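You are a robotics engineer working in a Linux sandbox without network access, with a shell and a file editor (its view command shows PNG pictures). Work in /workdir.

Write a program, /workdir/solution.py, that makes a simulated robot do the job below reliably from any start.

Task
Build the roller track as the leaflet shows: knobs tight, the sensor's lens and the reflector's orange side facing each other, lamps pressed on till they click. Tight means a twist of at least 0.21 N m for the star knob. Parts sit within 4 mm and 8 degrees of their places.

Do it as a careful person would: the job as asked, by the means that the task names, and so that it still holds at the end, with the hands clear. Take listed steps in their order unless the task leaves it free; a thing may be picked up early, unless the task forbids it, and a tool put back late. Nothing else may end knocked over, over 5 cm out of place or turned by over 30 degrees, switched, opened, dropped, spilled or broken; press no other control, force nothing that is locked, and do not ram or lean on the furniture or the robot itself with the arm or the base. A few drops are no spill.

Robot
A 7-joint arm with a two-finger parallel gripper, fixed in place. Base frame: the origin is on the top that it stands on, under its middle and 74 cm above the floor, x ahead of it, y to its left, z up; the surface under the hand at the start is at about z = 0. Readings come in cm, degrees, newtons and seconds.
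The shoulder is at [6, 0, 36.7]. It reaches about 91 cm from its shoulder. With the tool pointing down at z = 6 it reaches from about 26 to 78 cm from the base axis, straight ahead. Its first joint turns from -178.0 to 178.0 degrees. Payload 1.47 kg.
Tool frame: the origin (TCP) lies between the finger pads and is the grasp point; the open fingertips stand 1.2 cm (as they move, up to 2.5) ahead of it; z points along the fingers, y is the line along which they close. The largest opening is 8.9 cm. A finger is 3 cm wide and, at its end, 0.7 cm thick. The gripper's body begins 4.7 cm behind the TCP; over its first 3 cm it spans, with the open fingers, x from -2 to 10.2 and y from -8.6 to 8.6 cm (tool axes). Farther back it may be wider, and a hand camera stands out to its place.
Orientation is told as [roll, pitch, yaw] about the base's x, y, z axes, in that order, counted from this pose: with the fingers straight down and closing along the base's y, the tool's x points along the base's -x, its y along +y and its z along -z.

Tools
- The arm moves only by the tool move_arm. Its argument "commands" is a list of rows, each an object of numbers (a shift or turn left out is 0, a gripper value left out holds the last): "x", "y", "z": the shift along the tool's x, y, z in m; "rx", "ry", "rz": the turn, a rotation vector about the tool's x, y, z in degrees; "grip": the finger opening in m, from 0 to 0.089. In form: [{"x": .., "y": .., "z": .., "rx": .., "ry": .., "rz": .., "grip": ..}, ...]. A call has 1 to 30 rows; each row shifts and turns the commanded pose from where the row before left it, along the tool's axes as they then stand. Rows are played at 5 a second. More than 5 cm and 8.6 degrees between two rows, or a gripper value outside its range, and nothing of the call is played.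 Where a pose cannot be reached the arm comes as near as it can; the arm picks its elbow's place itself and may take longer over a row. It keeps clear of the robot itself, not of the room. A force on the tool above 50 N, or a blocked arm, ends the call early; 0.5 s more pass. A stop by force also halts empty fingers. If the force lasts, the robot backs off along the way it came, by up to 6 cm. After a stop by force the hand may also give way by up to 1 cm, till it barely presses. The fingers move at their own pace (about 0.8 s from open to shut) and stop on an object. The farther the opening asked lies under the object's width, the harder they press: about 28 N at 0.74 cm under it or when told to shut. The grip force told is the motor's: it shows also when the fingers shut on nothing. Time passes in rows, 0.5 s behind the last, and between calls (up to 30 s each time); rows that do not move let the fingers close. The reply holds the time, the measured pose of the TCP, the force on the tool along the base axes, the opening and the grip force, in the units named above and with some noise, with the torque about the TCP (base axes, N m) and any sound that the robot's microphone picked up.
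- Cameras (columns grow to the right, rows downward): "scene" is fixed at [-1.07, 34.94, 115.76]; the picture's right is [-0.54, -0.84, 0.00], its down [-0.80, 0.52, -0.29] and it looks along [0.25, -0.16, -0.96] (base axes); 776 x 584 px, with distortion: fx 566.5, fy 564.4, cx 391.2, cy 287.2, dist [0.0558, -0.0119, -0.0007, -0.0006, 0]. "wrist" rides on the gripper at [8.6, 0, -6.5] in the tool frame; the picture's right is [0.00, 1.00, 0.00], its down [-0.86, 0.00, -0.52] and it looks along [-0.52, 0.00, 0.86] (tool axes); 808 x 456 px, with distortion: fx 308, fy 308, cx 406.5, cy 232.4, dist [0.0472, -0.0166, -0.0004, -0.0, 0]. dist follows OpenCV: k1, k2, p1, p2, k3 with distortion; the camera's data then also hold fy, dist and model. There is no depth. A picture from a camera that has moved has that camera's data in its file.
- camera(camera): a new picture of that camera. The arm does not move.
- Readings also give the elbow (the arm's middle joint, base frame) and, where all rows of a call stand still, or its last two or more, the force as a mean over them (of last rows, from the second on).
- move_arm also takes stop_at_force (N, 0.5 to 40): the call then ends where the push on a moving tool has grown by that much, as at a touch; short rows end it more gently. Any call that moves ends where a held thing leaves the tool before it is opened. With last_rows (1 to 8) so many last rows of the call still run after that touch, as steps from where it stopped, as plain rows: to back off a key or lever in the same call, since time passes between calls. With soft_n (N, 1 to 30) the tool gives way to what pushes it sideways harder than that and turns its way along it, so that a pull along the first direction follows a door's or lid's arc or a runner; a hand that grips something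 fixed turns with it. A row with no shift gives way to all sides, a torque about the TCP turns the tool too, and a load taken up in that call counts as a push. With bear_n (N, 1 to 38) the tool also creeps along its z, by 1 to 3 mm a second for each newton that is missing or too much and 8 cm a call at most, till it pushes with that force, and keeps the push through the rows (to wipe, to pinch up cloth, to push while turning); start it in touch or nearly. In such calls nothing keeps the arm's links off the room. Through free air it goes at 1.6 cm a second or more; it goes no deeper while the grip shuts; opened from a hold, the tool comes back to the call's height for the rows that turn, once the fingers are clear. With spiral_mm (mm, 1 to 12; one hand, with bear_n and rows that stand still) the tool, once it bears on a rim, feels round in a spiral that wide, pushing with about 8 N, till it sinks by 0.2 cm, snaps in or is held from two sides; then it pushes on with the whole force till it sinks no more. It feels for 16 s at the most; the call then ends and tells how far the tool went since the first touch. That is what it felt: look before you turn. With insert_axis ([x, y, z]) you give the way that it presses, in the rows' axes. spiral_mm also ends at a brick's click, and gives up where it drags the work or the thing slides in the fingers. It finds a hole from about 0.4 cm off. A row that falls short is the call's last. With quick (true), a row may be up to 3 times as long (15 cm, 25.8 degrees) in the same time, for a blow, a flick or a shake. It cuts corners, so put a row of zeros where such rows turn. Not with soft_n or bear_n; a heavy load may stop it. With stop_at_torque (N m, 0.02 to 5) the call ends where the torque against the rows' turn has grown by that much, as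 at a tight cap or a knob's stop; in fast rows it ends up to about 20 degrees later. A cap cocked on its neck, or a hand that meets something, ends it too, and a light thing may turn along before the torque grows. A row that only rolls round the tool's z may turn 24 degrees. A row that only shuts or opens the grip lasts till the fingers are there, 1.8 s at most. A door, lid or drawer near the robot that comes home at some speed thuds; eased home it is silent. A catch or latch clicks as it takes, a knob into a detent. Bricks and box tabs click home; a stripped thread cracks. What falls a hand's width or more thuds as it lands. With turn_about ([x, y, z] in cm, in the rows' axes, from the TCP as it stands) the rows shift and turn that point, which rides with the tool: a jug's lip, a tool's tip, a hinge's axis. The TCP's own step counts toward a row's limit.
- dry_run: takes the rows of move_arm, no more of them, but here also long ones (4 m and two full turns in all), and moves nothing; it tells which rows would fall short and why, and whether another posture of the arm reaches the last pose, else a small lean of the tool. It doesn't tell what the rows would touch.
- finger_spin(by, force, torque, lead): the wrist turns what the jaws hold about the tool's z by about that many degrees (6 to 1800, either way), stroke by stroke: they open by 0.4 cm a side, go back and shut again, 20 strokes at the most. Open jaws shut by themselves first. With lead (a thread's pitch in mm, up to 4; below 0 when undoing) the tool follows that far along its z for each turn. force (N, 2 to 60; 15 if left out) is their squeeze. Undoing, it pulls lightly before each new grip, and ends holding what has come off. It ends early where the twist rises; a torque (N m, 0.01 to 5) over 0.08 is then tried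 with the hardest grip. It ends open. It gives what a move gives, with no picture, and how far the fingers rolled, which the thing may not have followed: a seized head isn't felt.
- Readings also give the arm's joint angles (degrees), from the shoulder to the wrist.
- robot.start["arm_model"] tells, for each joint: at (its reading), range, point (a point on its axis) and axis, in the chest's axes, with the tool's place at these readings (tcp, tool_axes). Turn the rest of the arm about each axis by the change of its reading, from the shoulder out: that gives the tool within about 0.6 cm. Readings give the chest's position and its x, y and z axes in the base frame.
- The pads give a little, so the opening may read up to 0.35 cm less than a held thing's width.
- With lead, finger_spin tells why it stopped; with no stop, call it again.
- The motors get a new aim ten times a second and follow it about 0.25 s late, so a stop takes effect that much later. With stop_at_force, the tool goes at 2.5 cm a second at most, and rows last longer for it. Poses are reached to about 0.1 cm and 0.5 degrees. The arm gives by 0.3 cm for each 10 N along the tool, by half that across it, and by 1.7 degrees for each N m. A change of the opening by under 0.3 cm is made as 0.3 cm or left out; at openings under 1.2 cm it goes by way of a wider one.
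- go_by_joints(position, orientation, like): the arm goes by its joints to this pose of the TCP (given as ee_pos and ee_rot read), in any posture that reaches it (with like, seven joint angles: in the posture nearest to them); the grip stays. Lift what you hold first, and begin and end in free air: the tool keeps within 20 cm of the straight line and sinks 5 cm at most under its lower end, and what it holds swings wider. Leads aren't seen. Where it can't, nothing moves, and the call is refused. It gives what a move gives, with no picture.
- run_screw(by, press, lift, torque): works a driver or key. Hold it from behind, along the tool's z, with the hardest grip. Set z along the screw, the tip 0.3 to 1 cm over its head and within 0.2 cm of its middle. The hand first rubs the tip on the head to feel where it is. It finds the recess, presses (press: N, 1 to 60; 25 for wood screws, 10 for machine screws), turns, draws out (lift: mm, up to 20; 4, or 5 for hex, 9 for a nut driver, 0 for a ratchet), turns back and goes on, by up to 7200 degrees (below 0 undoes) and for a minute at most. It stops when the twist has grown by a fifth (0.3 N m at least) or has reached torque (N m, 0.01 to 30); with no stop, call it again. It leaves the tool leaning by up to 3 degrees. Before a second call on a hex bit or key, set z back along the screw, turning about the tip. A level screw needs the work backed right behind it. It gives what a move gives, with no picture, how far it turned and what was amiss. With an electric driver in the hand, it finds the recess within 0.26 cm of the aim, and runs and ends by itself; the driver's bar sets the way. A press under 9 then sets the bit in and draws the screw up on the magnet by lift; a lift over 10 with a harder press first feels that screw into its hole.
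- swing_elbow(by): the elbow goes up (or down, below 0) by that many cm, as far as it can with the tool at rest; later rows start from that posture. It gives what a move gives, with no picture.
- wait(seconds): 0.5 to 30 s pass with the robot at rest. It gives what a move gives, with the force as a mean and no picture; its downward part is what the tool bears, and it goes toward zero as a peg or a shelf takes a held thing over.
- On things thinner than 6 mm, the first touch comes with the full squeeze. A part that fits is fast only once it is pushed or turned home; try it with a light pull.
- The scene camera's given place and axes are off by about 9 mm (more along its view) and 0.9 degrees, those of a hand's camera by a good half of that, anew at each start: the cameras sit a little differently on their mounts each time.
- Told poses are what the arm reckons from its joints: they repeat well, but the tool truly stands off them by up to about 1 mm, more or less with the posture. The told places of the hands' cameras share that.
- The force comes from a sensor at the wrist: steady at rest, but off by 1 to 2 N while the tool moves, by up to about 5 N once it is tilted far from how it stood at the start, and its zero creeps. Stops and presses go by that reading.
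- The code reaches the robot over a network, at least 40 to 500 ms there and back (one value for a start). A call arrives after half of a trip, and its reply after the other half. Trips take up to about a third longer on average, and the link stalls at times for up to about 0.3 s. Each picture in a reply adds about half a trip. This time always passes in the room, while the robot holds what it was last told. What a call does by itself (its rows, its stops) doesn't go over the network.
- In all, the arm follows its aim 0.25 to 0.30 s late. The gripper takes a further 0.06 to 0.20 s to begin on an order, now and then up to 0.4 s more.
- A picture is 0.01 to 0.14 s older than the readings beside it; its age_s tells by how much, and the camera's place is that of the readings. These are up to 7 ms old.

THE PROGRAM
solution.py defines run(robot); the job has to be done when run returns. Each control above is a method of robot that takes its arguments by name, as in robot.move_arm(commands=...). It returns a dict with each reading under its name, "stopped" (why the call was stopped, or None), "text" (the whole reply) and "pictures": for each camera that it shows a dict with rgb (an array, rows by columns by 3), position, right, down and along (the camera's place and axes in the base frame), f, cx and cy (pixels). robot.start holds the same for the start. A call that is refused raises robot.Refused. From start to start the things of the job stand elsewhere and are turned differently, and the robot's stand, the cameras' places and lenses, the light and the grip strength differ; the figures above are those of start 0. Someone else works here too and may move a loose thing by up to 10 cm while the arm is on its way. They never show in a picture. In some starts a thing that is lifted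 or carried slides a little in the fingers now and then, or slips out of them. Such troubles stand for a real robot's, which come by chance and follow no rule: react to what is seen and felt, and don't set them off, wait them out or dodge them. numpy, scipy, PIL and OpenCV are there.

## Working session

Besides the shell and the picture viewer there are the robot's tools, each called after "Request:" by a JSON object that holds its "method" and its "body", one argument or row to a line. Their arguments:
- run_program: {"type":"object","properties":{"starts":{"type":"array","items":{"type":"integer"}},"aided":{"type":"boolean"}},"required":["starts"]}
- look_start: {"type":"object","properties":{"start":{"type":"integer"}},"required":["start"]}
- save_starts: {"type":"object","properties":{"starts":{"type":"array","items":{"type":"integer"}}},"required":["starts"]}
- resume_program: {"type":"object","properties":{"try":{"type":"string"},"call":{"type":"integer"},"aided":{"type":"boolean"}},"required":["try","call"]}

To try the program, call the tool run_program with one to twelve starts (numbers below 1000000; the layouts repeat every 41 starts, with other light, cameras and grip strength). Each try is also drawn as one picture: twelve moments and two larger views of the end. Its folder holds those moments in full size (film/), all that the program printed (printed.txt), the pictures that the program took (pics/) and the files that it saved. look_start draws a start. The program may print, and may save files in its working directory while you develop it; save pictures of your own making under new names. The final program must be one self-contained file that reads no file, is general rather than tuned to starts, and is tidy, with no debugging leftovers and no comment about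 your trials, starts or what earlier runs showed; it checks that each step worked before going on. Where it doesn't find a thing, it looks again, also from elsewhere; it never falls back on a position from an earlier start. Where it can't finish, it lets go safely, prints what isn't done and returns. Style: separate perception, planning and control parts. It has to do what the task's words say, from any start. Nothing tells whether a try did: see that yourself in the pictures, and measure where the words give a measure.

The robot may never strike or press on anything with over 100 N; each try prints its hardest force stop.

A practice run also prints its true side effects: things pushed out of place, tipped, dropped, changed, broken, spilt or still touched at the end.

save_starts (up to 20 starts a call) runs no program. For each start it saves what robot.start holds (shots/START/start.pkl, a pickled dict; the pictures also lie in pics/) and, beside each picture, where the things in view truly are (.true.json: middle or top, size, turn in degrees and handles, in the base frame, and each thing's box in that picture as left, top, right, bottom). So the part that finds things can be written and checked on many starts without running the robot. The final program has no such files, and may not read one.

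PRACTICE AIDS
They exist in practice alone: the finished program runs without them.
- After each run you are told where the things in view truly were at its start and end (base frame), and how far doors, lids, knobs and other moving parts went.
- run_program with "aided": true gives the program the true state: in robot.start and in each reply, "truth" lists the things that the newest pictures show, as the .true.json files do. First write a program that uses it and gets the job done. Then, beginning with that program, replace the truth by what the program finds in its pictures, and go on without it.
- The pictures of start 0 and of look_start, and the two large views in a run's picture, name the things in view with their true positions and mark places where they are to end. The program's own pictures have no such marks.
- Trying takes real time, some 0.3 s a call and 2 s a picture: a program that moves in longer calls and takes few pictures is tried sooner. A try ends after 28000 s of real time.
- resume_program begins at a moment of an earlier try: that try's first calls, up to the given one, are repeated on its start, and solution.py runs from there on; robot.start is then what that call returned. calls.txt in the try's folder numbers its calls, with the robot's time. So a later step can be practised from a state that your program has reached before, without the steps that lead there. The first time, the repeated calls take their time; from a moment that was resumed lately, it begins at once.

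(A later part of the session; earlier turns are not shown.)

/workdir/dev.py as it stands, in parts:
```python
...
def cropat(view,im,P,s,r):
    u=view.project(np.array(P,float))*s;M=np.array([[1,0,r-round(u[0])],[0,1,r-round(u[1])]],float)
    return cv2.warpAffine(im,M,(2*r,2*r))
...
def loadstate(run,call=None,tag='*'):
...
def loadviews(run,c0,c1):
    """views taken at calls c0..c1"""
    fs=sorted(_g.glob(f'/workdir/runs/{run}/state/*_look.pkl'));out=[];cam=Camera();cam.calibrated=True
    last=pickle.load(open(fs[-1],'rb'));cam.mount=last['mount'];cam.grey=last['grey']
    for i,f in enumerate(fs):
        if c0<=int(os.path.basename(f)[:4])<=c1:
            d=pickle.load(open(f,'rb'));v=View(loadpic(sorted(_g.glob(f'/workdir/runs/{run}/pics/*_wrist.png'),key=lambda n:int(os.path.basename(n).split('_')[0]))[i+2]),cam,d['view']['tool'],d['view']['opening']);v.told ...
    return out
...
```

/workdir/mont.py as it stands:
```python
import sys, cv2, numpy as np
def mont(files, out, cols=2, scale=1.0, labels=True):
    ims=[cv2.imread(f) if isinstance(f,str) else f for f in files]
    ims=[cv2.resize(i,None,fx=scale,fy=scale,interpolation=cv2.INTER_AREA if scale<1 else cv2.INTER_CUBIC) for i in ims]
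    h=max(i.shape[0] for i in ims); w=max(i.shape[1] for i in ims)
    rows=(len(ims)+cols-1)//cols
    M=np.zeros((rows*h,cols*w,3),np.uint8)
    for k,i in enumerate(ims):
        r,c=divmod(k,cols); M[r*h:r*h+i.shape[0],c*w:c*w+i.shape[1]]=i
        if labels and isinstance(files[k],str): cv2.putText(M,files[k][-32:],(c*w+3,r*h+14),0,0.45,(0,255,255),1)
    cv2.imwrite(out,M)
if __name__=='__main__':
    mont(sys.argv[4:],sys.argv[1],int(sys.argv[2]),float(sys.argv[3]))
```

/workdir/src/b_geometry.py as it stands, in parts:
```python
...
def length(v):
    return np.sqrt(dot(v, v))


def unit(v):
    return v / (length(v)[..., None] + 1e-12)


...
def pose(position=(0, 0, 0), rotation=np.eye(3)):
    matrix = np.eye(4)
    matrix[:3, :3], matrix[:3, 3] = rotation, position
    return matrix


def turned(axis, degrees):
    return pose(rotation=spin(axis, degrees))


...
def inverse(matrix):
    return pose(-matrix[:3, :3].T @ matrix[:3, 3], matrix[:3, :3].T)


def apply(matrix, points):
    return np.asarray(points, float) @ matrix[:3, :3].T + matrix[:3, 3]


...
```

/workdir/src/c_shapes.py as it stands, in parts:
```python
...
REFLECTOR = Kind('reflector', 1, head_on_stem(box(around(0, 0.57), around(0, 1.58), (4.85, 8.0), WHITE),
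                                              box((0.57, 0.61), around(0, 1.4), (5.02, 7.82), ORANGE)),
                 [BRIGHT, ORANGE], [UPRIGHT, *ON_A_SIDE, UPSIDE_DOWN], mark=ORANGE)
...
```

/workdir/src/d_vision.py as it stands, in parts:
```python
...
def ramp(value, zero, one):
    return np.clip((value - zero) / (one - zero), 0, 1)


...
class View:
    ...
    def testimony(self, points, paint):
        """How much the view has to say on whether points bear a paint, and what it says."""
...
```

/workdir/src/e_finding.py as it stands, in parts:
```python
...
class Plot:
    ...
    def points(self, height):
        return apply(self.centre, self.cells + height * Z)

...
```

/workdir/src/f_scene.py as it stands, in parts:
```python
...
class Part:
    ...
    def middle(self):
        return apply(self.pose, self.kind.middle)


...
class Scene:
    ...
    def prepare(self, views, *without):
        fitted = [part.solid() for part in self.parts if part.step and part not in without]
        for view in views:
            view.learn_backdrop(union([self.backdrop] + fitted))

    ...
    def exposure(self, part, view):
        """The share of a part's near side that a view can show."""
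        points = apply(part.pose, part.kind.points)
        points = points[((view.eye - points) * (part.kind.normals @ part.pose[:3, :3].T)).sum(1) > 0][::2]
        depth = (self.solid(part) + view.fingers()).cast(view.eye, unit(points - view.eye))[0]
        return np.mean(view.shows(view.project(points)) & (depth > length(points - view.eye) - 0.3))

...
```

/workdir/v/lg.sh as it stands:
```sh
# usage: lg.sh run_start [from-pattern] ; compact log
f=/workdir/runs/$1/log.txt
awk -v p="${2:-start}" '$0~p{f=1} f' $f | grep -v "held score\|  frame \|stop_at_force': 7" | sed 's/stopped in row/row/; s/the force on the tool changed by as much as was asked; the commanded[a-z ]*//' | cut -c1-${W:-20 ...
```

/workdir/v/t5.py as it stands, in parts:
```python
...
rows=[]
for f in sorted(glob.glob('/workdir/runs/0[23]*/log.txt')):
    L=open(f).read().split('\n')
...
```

```bash
cd /workdir && cat src/d_vision.py | sed -n 1,150p; cat > v/t7.py <<'EOF'
from dev import *
ims=[]
for run,c0,c1 in (('034_start10',730,746),('034_start14',714,730),('034_start17',680,696)):
    d,sc=loadstate(run,c0,'look');vs=loadviews(run,c0,c1)
    p=next(p for p in sc.parts if p.kind is REFLECTOR);sc.prepare(vs,p);kind=p.kind
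    front = (kind.paints == kind.mark) & (kind.normals[:, 0] > 0.9)
    for v in vs:
        out=[]
        for o in (p.pose,p.pose@turned(2,180)):
            pts=apply(o,kind.points[front]);w,l=v.testimony(pts,kind.mark);fr=ramp(unit(v.eye-pts)@o[:3,0],.1,.5)
            out+=[w.mean(),l.mean(),fr.mean()]
        print(run,v.call,np.array(out),length(v.eye-p.middle()).round(),sc.exposure(p,v).round(2))
        im=cv2.resize(np.ascontiguousarray(v.rgb[:,:,::-1]),None,fx=3,fy=3,interpolation=cv2.INTER_CUBIC)
        ims.append(cropat(v,im,p.middle(),3,130))
cv2.imwrite('v/a.png',np.vstack([np.hstack(ims[i:i+5]) for i in (0,5,10)]))
EOF
./py v/t7.py
```

```text
# ======================================================================================
# Perception: pictures, colours and the fitting of shapes to edges
# ======================================================================================

# Paint: hue (degrees), its tolerance, least and greatest saturation.
COLOURS = {BLUE: (221, 16, 0.30, 2), CYAN: (202, 10, 0.40, 2), YELLOW: (45, 9, 0.56, 2),
           ORANGE: (22, 9, 0.66, 2), RED: (1, 12, 0.48, 2), GREEN: (133, 20, 0.24, 2), WOOD: (32, 9, 0.26, 0.66)}


def ramp(value, zero, one):
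    return np.clip((value - zero) / (one - zero), 0, 1)


def sample(image, pixels):
    """Values of an image at pixel positions given in an array of any shape."""
    flat = pixels.reshape(-1, 2).astype(np.float32)
    rows = -(-len(flat) // 1024)
    grid = np.resize(flat, (rows, 1024, 2))
    values = cv2.remap(image, grid, None, cv2.INTER_LINEAR, borderMode=cv2.BORDER_REPLICATE)
    return values.reshape(rows * 1024, -1)[:len(flat)].reshape(pixels.shape[:-1] + image.shape[2:])


class Camera:
    """What is learnt about a camera: how it truly sits, and how the grey table looks in it."""

    def __init__(self):
        self.mount = np.eye(4)
        self.grey = None
        self.calibrated = False

    def balance(self, pictures):
        pixels = np.concatenate([cv2.blur(rgb, (5, 5))[::4, ::4].reshape(-1, 3) for rgb in pictures]) + 1.0
        pixels = pixels[pixels.mean(1) > 0.6 * np.median(pixels)]
        tint = np.log(pixels / pixels.mean(1, keepdims=True))
        centre = np.zeros(3)
        for reach in (0.25, 0.12, 0.06, 0.04):
            close = length(tint - centre) < reach
            centre = np.median(tint[close], axis=0)
        self.grey = np.median(pixels[close], axis=0)


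class View:
    """One picture, with the pose that it was taken from."""

    def __init__(self, picture, camera, tool=None, opening=None):
        self.rgb, self.camera, self.tool, self.opening = np.ascontiguousarray(picture['rgb']), camera, tool, opening
        axes = Rotation.from_matrix(np.array([picture['right'], picture['down'], picture['along']]).T)
        self.told = pose(picture['position'], axes.as_matrix())
        self.slack = np.zeros(6)
        self.focal = np.array([picture['f'], picture.get('fy', picture['f'])])
        self.middle = np.array([picture['cx'], picture['cy']])
        self.bend = np.array(picture.get('dist', np.zeros(5)), float)
        self.size = np.array(self.rgb.shape[1::-1])
        self.maps, self.telling = {}, {}
        self.depth = self.behind = None
        self.update()

    def update(self):
        self.pose = nudged(self.told @ self.camera.mount, self.slack)
        self.eye = self.pose[:3, 3]

    def project(self, points):
        local = (points - self.eye) @ self.pose[:3, :3]
        depth = np.maximum(local[..., 2], 1e-3)
        x, y = local[..., 0] / depth, local[..., 1] / depth
        square = np.minimum(x * x + y * y, 2.8)
        k1, k2, p1, p2, k3 = self.bend
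        scale = 1 + square * (k1 + square * (k2 + square * k3))
        skew = np.where(square < 2.8, 1.0, 0.0)
        return self.middle + self.focal * np.stack([x * scale + skew * (2 * p1 * x * y + p2 * (square + 2 * x * x)),
                                                    y * scale + skew * (2 * p2 * x * y + p1 * (square + 2 * y * y))], -1)

    def rays(self, pixels):
        matrix = np.array([[self.focal[0], 0, self.middle[0]], [0, self.focal[1], self.middle[1]], [0, 0, 1]])
        flat = cv2.undistortPoints(np.array(pixels, float).reshape(-1, 1, 2), matrix, self.bend).reshape(-1, 2)
        return unit(np.c_[flat, np.ones(len(flat))]) @ self.pose[:3, :3].T

    def shows(self, pixels, border=3):
        """Whether pixels lie in the picture; before calibration, the fingers' corner is left out."""
        column, row, (width, height) = pixels[..., 0], pixels[..., 1], self.size
        inside = (column > border) & (column < width - 1 - border) & (row > border) & (row < height - 1 - border)
        if self.tool is not None and not self.camera.calibrated:
            inside &= (row < 0.55 * height) | (np.abs(column / width - 0.5) < 0.07)
        return inside

    def fingers(self, grow=0.12):
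        if self.tool is None or not self.camera.calibrated:
            return FRAME[:0]
        return finger_shapes(self.opening, grow).at(nudged(self.tool, np.r_[self.slack[:3], 0, 0, 0]))

    def image(self):
        """The picture, slightly smoothed, in units of the table's grey."""
        if 'image' not in self.maps:
            self.maps['image'] = cv2.GaussianBlur((self.rgb / self.camera.grey).astype(np.float32), (0, 0), 0.7)
        return self.maps['image']

    def likeness(self, paint, pixels):
        """How well the colours at pixels go with a paint, from 0 to 1."""
        if paint not in self.maps:
            self.maps[paint] = np.round(255 * self.paint_map(paint)).astype(np.uint8)
        return sample(self.maps[paint], pixels) / np.float32(255)

    def paint_map(self, paint):
        hue, saturation, value = cv2.split(cv2.cvtColor(self.image(), cv2.COLOR_RGB2HSV))
        saturation = saturation * value / (value + 0.04)
        if paint in COLOURS:
            middle, spread, low, high = COLOURS[paint]
            return (ramp(np.abs(wrapped(hue - middle)), spread + 3, spread - 3) * ramp(value, 0.08, 0.18)
                    * ramp(saturation, low - 0.07, low + 0.07) * ramp(saturation, high + 0.07, high - 0.07))
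        if paint == BLACK:
            return ramp(value, 0.62, 0.38) * ramp(saturation * value, 0.17, 0.09)
        if paint == WHITE:
            return ramp(saturation, 0.36, 0.2) * ramp(value, 0.3, 0.5)
        if paint == PAPER:
            red, _, blue = cv2.split(cv2.blur(self.image(), (3, 3)))
            warmth = (red - blue) / (value + 0.05)
            return ramp(warmth, 0.005, 0.04) * ramp(warmth, 0.22, 0.15)
        if paint == BRIGHT:
            usual = cv2.medianBlur(np.clip(value * 100, 1, 255).astype(np.uint8), int(4000 / self.eye[2]) | 1) / 100
            return ramp(value / np.maximum(usual, 0.95 * np.median(value)), 1.08, 1.25) * ramp(saturation, 0.3, 0.18)
        size = 0.3 * self.focal[0] / self.eye[2]
        change = np.hypot(*np.gradient(cv2.GaussianBlur(np.log(value + 0.1), (0, 0), size / 2))) * size
        return ramp(cv2.GaussianBlur(change, (0, 0), size), 0.04, 0.14) * ramp(saturation * value, 0.25, 0.12)

    def learn_backdrop(self, known):
        """Notes how far the known things are, and their paints, at every third pixel."""
        columns, rows = np.meshgrid(*(np.arange(1, size, 3) for size in self.size))
        solid = known + self.fingers(0.2)
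        strips = np.array_split(self.rays(np.stack([columns, rows], -1)), 8)
        depth, piece, _ = map(np.concatenate, zip(*(solid.cast(self.eye, strip) for strip in strips)))
        self.depth = ndimage.minimum_filter(depth.reshape(rows.shape), 2)
        self.behind = np.where(piece < 0, PLAIN, solid.paint[piece]).reshape(rows.shape)
        self.telling = {}

    def reaches(self, points):
        """Whether points are in the picture and in front of the backdrop; their pixels and backdrop cells."""
        pixels = self.project(points)
        row, column = (np.clip(pixels[..., 1 - i] / 3, 0, size - 1).astype(int) for i, size in enumerate(self.depth.shape))
        ahead = length(points - self.eye) < self.depth[row, column] + 0.6
        return self.shows(pixels) & ahead, pixels, (row, column)

    def testimony(self, points, paint):
        """How much the view has to say on whether points bear a paint, and what it says."""
        if paint not in self.telling:
            alike = [PAPER, paint] + ([METAL, BLACK] if paint in (BRIGHT, SHINY) else [])
            self.telling[paint] = ~ndimage.maximum_filter(np.isin(self.behind, alike), 3)
        seen, pixels, cells = self.reaches(points)
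        return seen & self.telling[paint][cells], self.likeness(paint, pixels)
034_start10 733 [1.   0.24 0.97 0.96 0.18 0.  ] 26.0 0.88
034_start10 735 [1.   0.04 0.48 1.   0.   0.  ] 21.0 0.89
034_start10 737 [1. 0. 0. 1. 0. 0.] 20.0 0.88
034_start10 742 [1.   0.27 0.87 0.63 0.09 0.  ] 35.0 0.88
034_start10 746 [1.   0.28 0.99 0.96 0.18 0.  ] 41.0 0.9
034_start14 717 [1.   0.22 0.98 0.61 0.18 0.  ] 27.0 0.82
034_start14 719 [1.   0.04 0.49 1.   0.   0.  ] 22.0 0.88
034_start14 721 [1. 0. 0. 1. 0. 0.] 21.0 0.9
034_start14 726 [0.98 0.29 0.81 0.41 0.1  0.  ] 36.0 0.74
034_start14 730 [1.   0.24 0.99 0.63 0.11 0.  ] 42.0 0.89
034_start17 683 [1.   0.18 0.97 0.63 0.11 0.  ] 26.0 0.89
034_start17 685 [1.   0.02 0.48 1.   0.   0.  ] 21.0 0.88
034_start17 687 [1. 0. 0. 1. 0. 0.] 21.0 0.9
034_start17 692 [1.   0.17 0.82 0.73 0.06 0.  ] 36.0 0.82
034_start17 696 [1.   0.24 0.99 0.45 0.12 0.  ] 41.0 0.88
```

View /workdir/v/a.png

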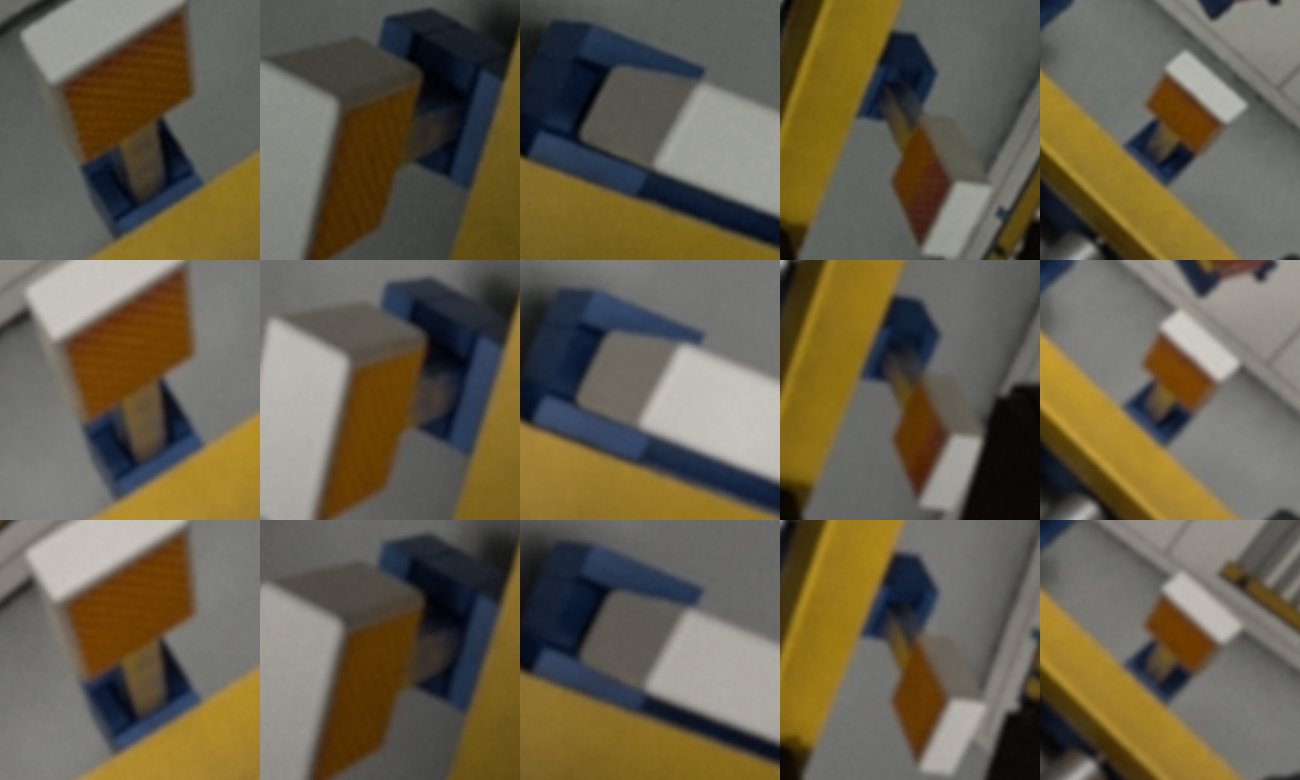

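```bash
cd /workdir && W=240 bash v/lg.sh 034_start8 "FAULT" | head -130
```

```text
   200 #100    FAULT injected steel roller [ 2.81  7.7  16.85]
   205 #103  SETBACK the steel roller slipped out of the fingers []
   206 #104   look_again ['steel roller'] [2.83 7.7  1.99]
   223 #116    search 5 views cpu 5.85 [('steel roller', [-0.7, 10.1, 2.4], -0.0, 0.54)]  []
   223 #116    search 5 views cpu 15.73 [('steel roller', [0.1, 10.9, 4.2], -0.0, 0.59)]  []
   223 #116  ADVANCE roller 4
   223 #116   MOVE SHOVE top=True steel roller at [ 0.1 10.9  4.2] by [2. 0. 0.] lean 0 cost 1.5
   259 #120    refit approach steel roller score 0.12 moved [0.09 0.63] err [-0.04  2.24 -1.04]
   259 #120  SETBACK the steel roller is not where it was [('steel roller', array([ 0.1, 10.9,  4.2]))]
   259 #120   look_again ['steel roller'] [ 0.11 10.88  4.25]
   271 #129    search 4 views cpu 4.56 [('steel roller', [-0.0, 10.9, 4.4], 0.0, 0.46)]  []
   271 #129    search 4 views cpu 12.63 [('steel roller', [1.1, 17.3, 2.0], 0.0, 0.55)]  []
   271 #129  ADVANCE roller 4
   271 #129   MOVE brake roller at [ 7.9 37.1  2.4] -> [-27.  27.   1.] lean 2,0 cost 0.3,0.1,0.1 op 4.3,4.3 ways 2
   305 #132    refit approach brake roller score 0.76 moved [0.05 0.24] err [ 0.02 -0.03 -0.02]
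   312 #134    grasped w 2.44
   330 #144    lowered, above -0.0
   336 #147    refit leave brake roller score 0.81 moved [0.07 0.2 ] err [ 0.07 -0.06  0.04]
   336 #147  ADVANCE roller 4
   336 #147   MOVE brake roller at [-4.7 37.5  2.4] -> [-36.  18.   1.] lean 2,0 cost 0.3,0.1,0.2 op 4.3,4.3 ways 2
   370 #150    refit approach brake roller score 0.76 moved [0.09 0.2 ] err [ 0.04 -0.04 -0.02]
   377 #152    grasped w 2.44
   395 #162    lowered, above 0.01
   400 #165    refit leave brake roller score 0.8 moved [0.08 0.16] err [ 0.08 -0.07  0.04]
   400 #165  ADVANCE roller 4
   400 #165   planned True cpu 7.7
   400 #165   MOVE steel roller at [28.  36.6  1.2] -> roller 4 lean 14,2 cost 4.0,2.0,0.4 op 3.2,3.7 ways 2
   437 #169    refit approach steel roller score 0.53 moved [0.1 0.3] err [ 0.05 -0.03  0.05]
   444 #171    grasped w 2.48
   446 #172        move_arm {'stop_at_force': 15} [27.87 33.36  6.76] w 0.0 F [0.3, -0.1, 0.1] row 6: the held thing left the tool; the commanded pose is now the measured one [] [] 
   446 #172  SETBACK the steel roller slipped out of the fingers []
   451 #174   look_again ['steel roller'] [27.86 33.36  1.98]
   459 #179    search 2 views cpu 0.72 [('steel roller', [28.5, 36.6, 1.2], 0.0, 0.77)]  []
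   459 #179  ADVANCE roller 4
   459 #179   planned True cpu 8.04
   459 #179   MOVE steel roller at [-23.2  41.1   1.2] -> roller 4 lean 2,2 cost 0.3,0.2,0.5 op 4.3,3.2 ways 2
   475 #183    refit approach steel roller score 0.5 moved [0.09 0.02] err [0.04 0.   0.05]
   481 #185    grasped w 2.48
   499 #195    lowered, above 2.21
   517 #196        move_arm {'bear_n': 10, 'spiral_mm': 4} [-0.33  3.14  8.83] w 2.48 F [-4.3, -9.8, 11.1] None [] [] ol's z of: [180.0, -260.0] the tool went since the first touch: [-0.27, -0.66, -0.43] chest position: [-0.0, -0.01, 36.71]
   528 #204    lowered, above 2.16
   546 #205        move_arm {'bear_n': 10, 'spiral_mm': 4} [-0.27  3.24  8.82] w 2.48 F [-0.3, -0.2, 7.7] None [] [] ool's z of: [180.0, -270.0] the tool went since the first touch: [-0.2, -0.65, -0.36] chest position: [-0.0, -0.01, 36.71] 
   558 #213    lowered, above 2.09
   575 #214        move_arm {'bear_n': 10, 'spiral_mm': 4} [-0.23  3.13  8.69] w 2.48 F [-0.1, 0.3, 8.0] None [] [] ool's z of: [180.0, -260.0] the tool went since the first touch: [-0.22, -0.8, -0.42] chest position: [-0.0, -0.01, 36.71] c
   578 #215  SETBACK the steel roller does not go in []
   578 #215   set_down
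   593 #224    lowered, above -0.27
   599 #227    refit leave steel roller score 0.38 moved [0.13 0.14] err [ 0.08 -0.11  0.06]
   599 #227   look_again [] [0.   4.05 5.3 ]
   626 #245  ADVANCE roller 4
   626 #245   planned True cpu 8.92
   626 #245   MOVE steel roller at [28.5 36.6  1.2] -> roller 4 lean 18,16 cost 3.5,2.1,1.2 op 3.2,3.2 ways 2
   645 #250    refit approach steel roller score 0.61 moved [0.07 0.1 ] err [ 0.03 -0.04 -0.06]
   651 #252    grasped w 2.48
   668 #260        move_arm {'stop_at_force': 10} [ 0.71  4.54 10.78] w 2.48 F [0.8, 3.0, -1.3] row 7: [] [] 
   668 #260  SETBACK the steel roller did not get to its place []
   672 #261   set_down
   688 #271    lowered, above -0.06
   693 #274    refit leave steel roller score 0.7 moved [0.09 0.48] err [-0.02  0.04  0.06]
   693 #274   look_again [] [-0.01  3.98  5.31]
   718 #290  ADVANCE roller 4
   718 #290   planned True cpu 8.54
   718 #290   MOVE steel roller at [ 30.  -33.1   1.2] -> roller 4 lean 12,25 cost 0.3,0.7,2.7 op 4.3,3.7 ways 2
   737 #296    refit approach steel roller score 0.65 moved [0.06 0.19] err [-0.07  0.01  0.05]
   743 #298    grasped w 2.48
   758 #306        move_arm {'stop_at_force': 10} [0.39 3.14 9.58] w 2.48 F [0.0, 0.1, -1.4] row 7: [] [] 
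   758 #306  SETBACK the steel roller did not get to its place []
   761 #307   set_down
   772 #314        move_arm {'stop_at_force': 10} [ 30.16 -33.12   5.23] w 0.0 F [0.0, -0.2, 2.7] row 9: the held thing left the tool; the commanded pose is now the measured one [] [] 
   780 #317  SETBACK the steel roller was left where the hand was [('steel roller', array([ 30.5, -33.2,   4. ]))]
   780 #317   look_again ['steel roller'] [ 30.54 -33.19   3.99]
   791 #325    search 3 views cpu 1.07 [('steel roller', [29.7, -32.5, 1.2], -0.0, 0.69)]  []
   791 #325  ADVANCE roller 4
   791 #325   planned True cpu 8.5
   791 #325   MOVE steel roller at [ 29.7 -32.5   1.2] -> roller 4 lean 12,22 cost 0.3,0.7,3.2 op 4.3,3.7 ways 2
   807 #329    refit approach steel roller score 0.62 moved [0.01 0.22] err [-0.01 -0.02  0.04]
   814 #331    grasped w 2.48
   830 #339        move_arm {'stop_at_force': 10} [-0.36  3.58  9.96] w 2.48 F [0.0, -0.1, -1.4] row 7: [] [] 
   830 #339  SETBACK the steel roller did not get to its place []
   833 #340   set_down
   851 #351    lowered, above -0.01
   857 #354    refit leave steel roller score 0.66 moved [0.08 0.17] err [ 0.02 -0.02  0.06]
   857 #354   look_again [] [-0.03  3.99  5.33]
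   882 #371  ADVANCE roller 4
   882 #371   planned True cpu 9.15
   882 #371   MOVE steel roller at [ 30.1 -32.9   1.2] -> roller 4 lean 12,16 cost 0.8,0.7,1.2 op 4.3,3.2 ways 2
   902 #377    refit approach steel roller score 0.77 moved [0.02 0.17] err [ 0.01 -0.03  0.05]
   908 #379    grasped w 2.48
   927 #390    lowered, above 1.51
   938 #391        move_arm {'bear_n': 10, 'spiral_mm': 4} [-1.59  5.12  7.64] w 2.48 F [0.4, 0.0, -1.5] row 2: it sank and bears again, or is held from two sides; the commanded pose i [] [] n: [-0.0, -0.01, 36.71] chest axes: [[1.0, 0.0, 0
   941 #392        move_arm {'stop_at_force': 20} [-2.13  5.32 10.16] w 2.48 F [1.2, 0.6, -1.0] row 6: [] [] 
   953 #399    lowered, above -0.26
   959 #402    refit leave steel roller score 0.34 moved [0.07 3.05] err [ 0.66 -0.01 -0.99]
   959 #402  ADVANCE roller 5
   959 #402   planned True cpu 8.96
   959 #402   MOVE steel roller at [-26.9  44.9   1.3] -> roller 5 lean 0,2 cost 0.3,0.1,0.6 op 4.3,3.2 ways 2
   973 #406    refit approach steel roller score 0.43 moved [0.03 0.09] err [ 0.09 -0.08  0.06]
   981 #408    grasped w 2.44
  1001 #420    lowered, above 0.05
  1007 #423    refit leave steel roller score 0.66 moved [0.12 0.34] err [ 0.02 -0.06  0.01]
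  1007 #423  ADVANCE roller 6
  1007 #423   planned False cpu 35.96
  1007 #423  SURVEY
  1069 #450    search 12 views cpu 8.7 [('guide rail', [0.7, -25.1, 1.3], 1.0, 0.89), ('guide rail', [4.6, -32.0, 1.2], 1.0, 0.76), ('brake roller', [-35.9, 18.1, 1.2], -0.0, 0.86), ('brake roller', [-27.0, 27.0, 1.2], 0.0, 0.85), ('end sto
  1069 #450   look_again ['end stop'] [19.73 36.71  4.29]
  1108 #467    search 17 views cpu 1.19 [('end stop', [19.7, 36.6, 4.3], 1.0, 0.82)]  []
  1108 #467   look_again ['steel roller'] [-1.37  2.19  2.04]
  1125 #478    search 16 views cpu 7.31 [('steel roller', [-0.8, 10.6, 1.8], -0.01, 0.5)]  []
  1125 #478    search 12 views cpu 0.54 []  []
  1125 #478  ADVANCE roller 6
  1125 #478   planned False cpu 20.77
  1125 #478  SURVEY
  1187 #505    search 12 views cpu 3.63 [('guide rail', [0.7, -25.1, 1.2], 1.0, 0.86), ('guide rail', [4.6, -32.0, 1.2], 1.0, 0.67), ('brake roller', [-35.9, 18.1, 1.2], -0.0, 0.85), ('brake roller', [-27.0, 27.0, 1.2], 0.0, 0.83), ('end st
  1187 #505   look_again ['end stop'] [19.72 36.68  4.29]
  1222 #522    search 17 views cpu 1.24 [('end stop', [19.7, 36.6, 4.3], 1.0, 0.82)]  []
  1222 #522    search 12 views cpu 0.6 []  []
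  1222 #522  ADVANCE roller 6
  1222 #522   planned False cpu 52.9
  1222 #522  SURVEY
  1282 #549    search 12 views cpu 7.5 [('guide rail', [0.7, -25.1, 1.2], 1.0, 0.88), ('guide rail', [4.6, -32.0, 1.2], 1.0, 0.81), ('brake roller', [-35.9, 18.1, 1.2], -0.0, 0.87), ('brake roller', [-27.0, 27.0, 1.2], 0.0, 0.88), ('end sto
  1282 #549   look_again ['steel roller'] [-0.21  8.79  1.24]
  1310 #561    search 16 views cpu 14.43 [] MISSING ['steel roller']
  1310 #561    search 12 views cpu 5.13 [('steel roller', [-1.2, 2.0, 1.4], 0.04, 0.53)]  []
  1310 #561   look_again ['steel roller'] [-1.22  1.97  1.38]
  1345 #573    search 16 views cpu 14.82 [] MISSING ['steel roller']
  1345 #573    search 12 views cpu 5.5 [('steel roller', [-0.9, 5.8, 2.0], 0.0, 0.52)]  []
  1345 #573   look_again ['steel roller'] [-0.9   5.76  2.04]
  1382 #586    search 16 views cpu 6.65 [('steel roller', [-0.5, 10.9, 4.2], 0.0, 0.47)]  []
  1382 #586    search 12 views cpu 0.53 []  []
  1382 #586  ADVANCE roller 6
```

View /workdir/runs/034_start8/film.png

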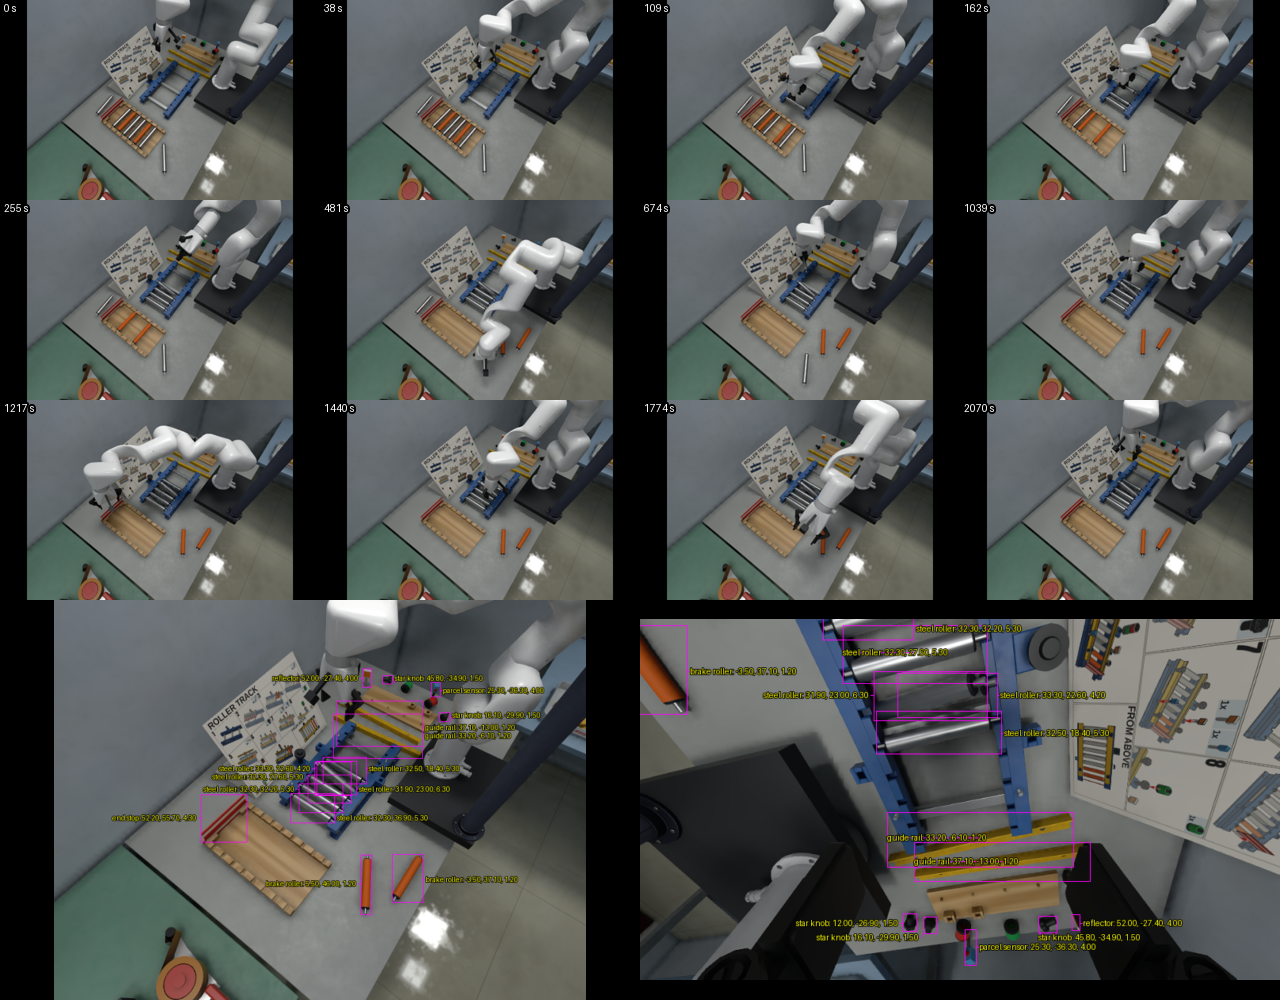

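```bash
cd /workdir && cat > v/t8.py <<'EOF'
from dev import *
run,c0,c1=sys.argv[1],int(sys.argv[2]),int(sys.argv[3]);spot=np.array(eval(sys.argv[4]),float);R=int(sys.argv[5]) if len(sys.argv)>5 else 210
d,sc=loadstate(run,c1,'look');vs=loadviews(run,c0,c1)
for t in vs[0].truth:
    q=apply(inverse(sc.frame),np.array(t['centre']))
    if length(q-spot)<20: print(t['name'],q,{k:v for k,v in t.items() if k not in('name','centre','box','boxes')})
ims=[]
for v in vs:
    im=cv2.convertScaleAbs(cv2.resize(np.ascontiguousarray(v.rgb[:,:,::-1]),None,fx=1.5,fy=1.5,interpolation=cv2.INTER_CUBIC),alpha=1.3)
    ims.append(cropat(v,im,apply(sc.frame,spot),1.5,R))
while len(ims)%3: ims.append(ims[0]*0)
cv2.imwrite('v/a.png',np.vstack([np.hstack(ims[i:i+3]) for i in range(0,len(ims),3)]))
EOF
./py v/t8.py 034_start8 104 116 "(0,5,5)"
```

```text
steel roller [0.08 8.59 5.29] {'size': [2.5, 17.6, 2.5], 'yaw': -90.0, 'tilt': 22, 'foot_top_z': [3.7, 6.9]}
steel roller [ 0.08 17.79  5.29] {'size': [2.5, 17.6, 2.5], 'yaw': -90.0, 'tilt': 0, 'foot_top_z': [4.1, 6.5]}
steel roller [ 0.08 13.29  5.29] {'size': [2.5, 17.6, 2.5], 'yaw': -90.0, 'tilt': 15, 'foot_top_z': [3.8, 6.8]}
steel roller [1.87 3.19 4.39] {'size': [2.5, 17.6, 2.5], 'yaw': 115.0, 'tilt': 137, 'foot_top_z': [-1.1, 9.9]}
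```

View /workdir/v/a.png

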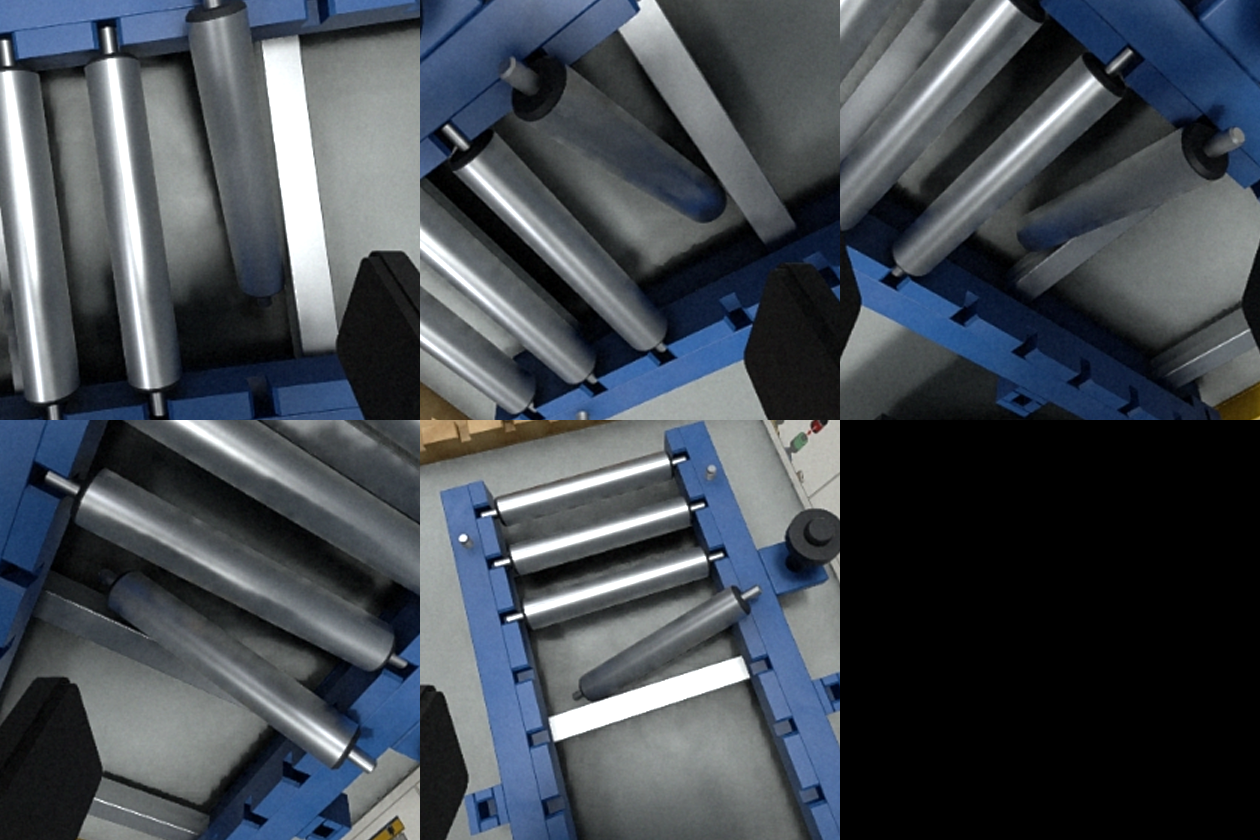

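```bash
cd /workdir && for f in runs/0{2[0-9],3[0-9]}_start*/log.txt; do awk -v f=$f '/ MOVE /{m=$0} /grasped/{g=$1} /FAULT/{fa=$1} /held thing left|slipped out/{ if (g!="" && ($1-fa>15 || fa=="")) print f, "| +" $1-g "s |", substr(m,13,70), "|", substr($0,15,100)}' $f; done | sed 's/runs\///; s/\/log.txt//' | cut -c1-220
```

```text
020_start8 | +2s |   MOVE steel roller at [-23.2  41.1   1.2] -> roller 6 lean 0,0 cost 0 |      move_arm {'stop_at_force': 15} [-23.11  41.05   5.68] w 0.0 F [0.2, 0.1, 0.4] stopped in row 5:
020_start8 | +2s |   MOVE steel roller at [-23.2  41.1   1.2] -> roller 6 lean 0,0 cost 0 | ETBACK the steel roller slipped out of the fingers []
020_start8 | +2s |   MOVE guide rail at [  0.8 -25.1   1.2] -> far guide rail lean 12,12  |      move_arm {'stop_at_force': 15} [ 12.76 -22.75   7.38] w 0.0 F [-0.3, 0.0, -0.3] stopped in row 
020_start8 | +2s |   MOVE guide rail at [  0.8 -25.1   1.2] -> far guide rail lean 12,12  | ETBACK the guide rail slipped out of the fingers []
020_start8 | +14s |   MOVE star knob at [ 13.4 -53.9   1.5] -> [ 20. -28.   0.] lean 50,40 |      move_arm {'stop_at_force': 10} [ 21.37 -29.2    6.7 ] w 0.0 F [0.0, 0.2, 1.0] stopped in row 7:
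020_start8 | +14s |   MOVE star knob at [ 13.4 -53.9   1.5] -> [ 20. -28.   0.] lean 50,40 | ETBACK the star knob slipped out of the fingers []
027_start0 | +3s |   MOVE end stop at [28.  35.2  4.3] -> end stop lean 12,12 cost 0.0,1. |      move_arm {'stop_at_force': 15} [27.97 34.88 14.04] w 0.0 F [0.3, 0.7, 0.0] stopped in row 12: t
027_start0 | +3s |   MOVE end stop at [28.  35.2  4.3] -> end stop lean 12,12 cost 0.0,1. | ETBACK the end stop slipped out of the fingers []
027_start9 | +3s |   MOVE steel roller at [-11.3  36.2   2.4] -> roller 2 lean 10,0 cost  |      move_arm {'stop_at_force': 15} [-11.68  36.09  10.23] w 0.0 F [0.0, -0.3, 0.2] stopped in row 1
027_start9 | +3s |   MOVE steel roller at [-11.3  36.2   2.4] -> roller 2 lean 10,0 cost  | ETBACK the steel roller slipped out of the fingers []
031_start6 | +7s |   MOVE steel roller at [-1.4 37.6  2.4] -> roller 2 lean 10,2 cost 0.3 |      go_by_joints {} [ 0.04 13.73 16.09] w 0.0 F [0.2, -0.4, 0.3] the held thing left the tool; the 
031_start6 | +7s |   MOVE steel roller at [-1.4 37.6  2.4] -> roller 2 lean 10,2 cost 0.3 | ETBACK the steel roller slipped out of the fingers []
031_start6 | +13s |   MOVE star knob at [  6.  -22.2   1.5] -> [-18.  30.  -0.] lean 50,40 |      go_by_joints {} [-17.34  31.6   13.05] w 0.0 F [0.0, 0.2, 0.4] the held thing left the tool; th
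031_start6 | +13s |   MOVE star knob at [  6.  -22.2   1.5] -> [-18.  30.  -0.] lean 50,40 | ETBACK the star knob slipped out of the fingers []
031_start6 | +3s |   MOVE star knob at [ -0.  -54.    1.9] -> star knob 4 lean 0,0 cost 0 |      move_arm {'stop_at_force': 15} [ -0.07 -54.05  11.73] w 0.0 F [0.1, 0.8, 0.2] stopped in row 12
031_start6 | +3s |   MOVE star knob at [ -0.  -54.    1.9] -> star knob 4 lean 0,0 cost 0 | ETBACK the star knob slipped out of the fingers []
033_start16 | +3s |   MOVE steel roller at [14.7 35.9  2.4] -> roller 6 lean 6,2 cost 0.3, |      move_arm {'stop_at_force': 15} [15.   35.89 10.35] w 0.0 F [-0.3, -0.4, 0.1] stopped in row 11:
033_start16 | +3s |   MOVE steel roller at [14.7 35.9  2.4] -> roller 6 lean 6,2 cost 0.3, | ETBACK the steel roller slipped out of the fingers []
033_start16 | +63s |   MOVE end stop at [ 0.2 -4.2  6.8] -> [-9. 36.  5.] lean 2,60 cost 4. |      move_arm {} [ 0.4  -3.99  9.25] w 0.0 F [0.1, -1.3, -0.6] stopped in row 1: the held thing left
033_start16 | +1s |   MOVE end stop at [-7.2 35.   3. ] -> [-9. 36.  5.] lean 0,60 cost 4. | ETBACK the end stop slipped out of the fingers []
033_start16 | +38s |   MOVE end stop at [-3.  35.6  3.1] -> [-9. 36.  5.] lean 3,60 cost 4. |      move_arm {} [-3.06 35.98  5.6 ] w 0.0 F [-0.8, -1.7, 1.2] stopped in row 1: the held thing left
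033_start16 | +14s |   MOVE star knob at [-16.3 -45.7   1.5] -> [-18. -54.  -0.] lean 40,50 |      move_arm {'stop_at_force': 10} [-17.65 -52.14   5.61] w 0.0 F [-1.0, -1.9, 0.3] stopped in row 
033_start16 | +14s |   MOVE star knob at [-16.3 -45.7   1.5] -> [-18. -54.  -0.] lean 40,50 | ETBACK the star knob slipped out of the fingers []
033_start5 | +12s |   MOVE star knob at [-21.1 -51.    1.9] -> star knob 4 lean 0,0 cost 0 |      go_by_joints {} [ -4.53 -25.55  24.16] w 0.0 F [-1.0, 1.2, 0.3] the held thing left the tool; t
033_start5 | +12s |   MOVE star knob at [-21.1 -51.    1.9] -> star knob 4 lean 0,0 cost 0 | ETBACK the star knob slipped out of the fingers []
033_start5 | +6s |   MOVE star knob at [ -0.6 -26.5   1.5] -> [-20. -53.   1.] lean 0,0 c |      go_by_joints {} [ -1.17 -32.87  13.5 ] w 0.0 F [-0.8, 1.1, -0.3] the held thing left the tool; 
033_start5 | +6s |   MOVE star knob at [ -0.6 -26.5   1.5] -> [-20. -53.   1.] lean 0,0 c | ETBACK the star knob slipped out of the fingers []
034_start8 | +2s |   MOVE steel roller at [28.  36.6  1.2] -> roller 4 lean 14,2 cost 4.0 |      move_arm {'stop_at_force': 15} [27.87 33.36  6.76] w 0.0 F [0.3, -0.1, 0.1] stopped in row 6: t
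034_start8 | +2s |   MOVE steel roller at [28.  36.6  1.2] -> roller 4 lean 14,2 cost 4.0 | ETBACK the steel roller slipped out of the fingers []
034_start8 | +29s |   MOVE steel roller at [ 30.  -33.1   1.2] -> roller 4 lean 12,25 cost |      move_arm {'stop_at_force': 10} [ 30.16 -33.12   5.23] w 0.0 F [0.0, -0.2, 2.7] stopped in row 9
```

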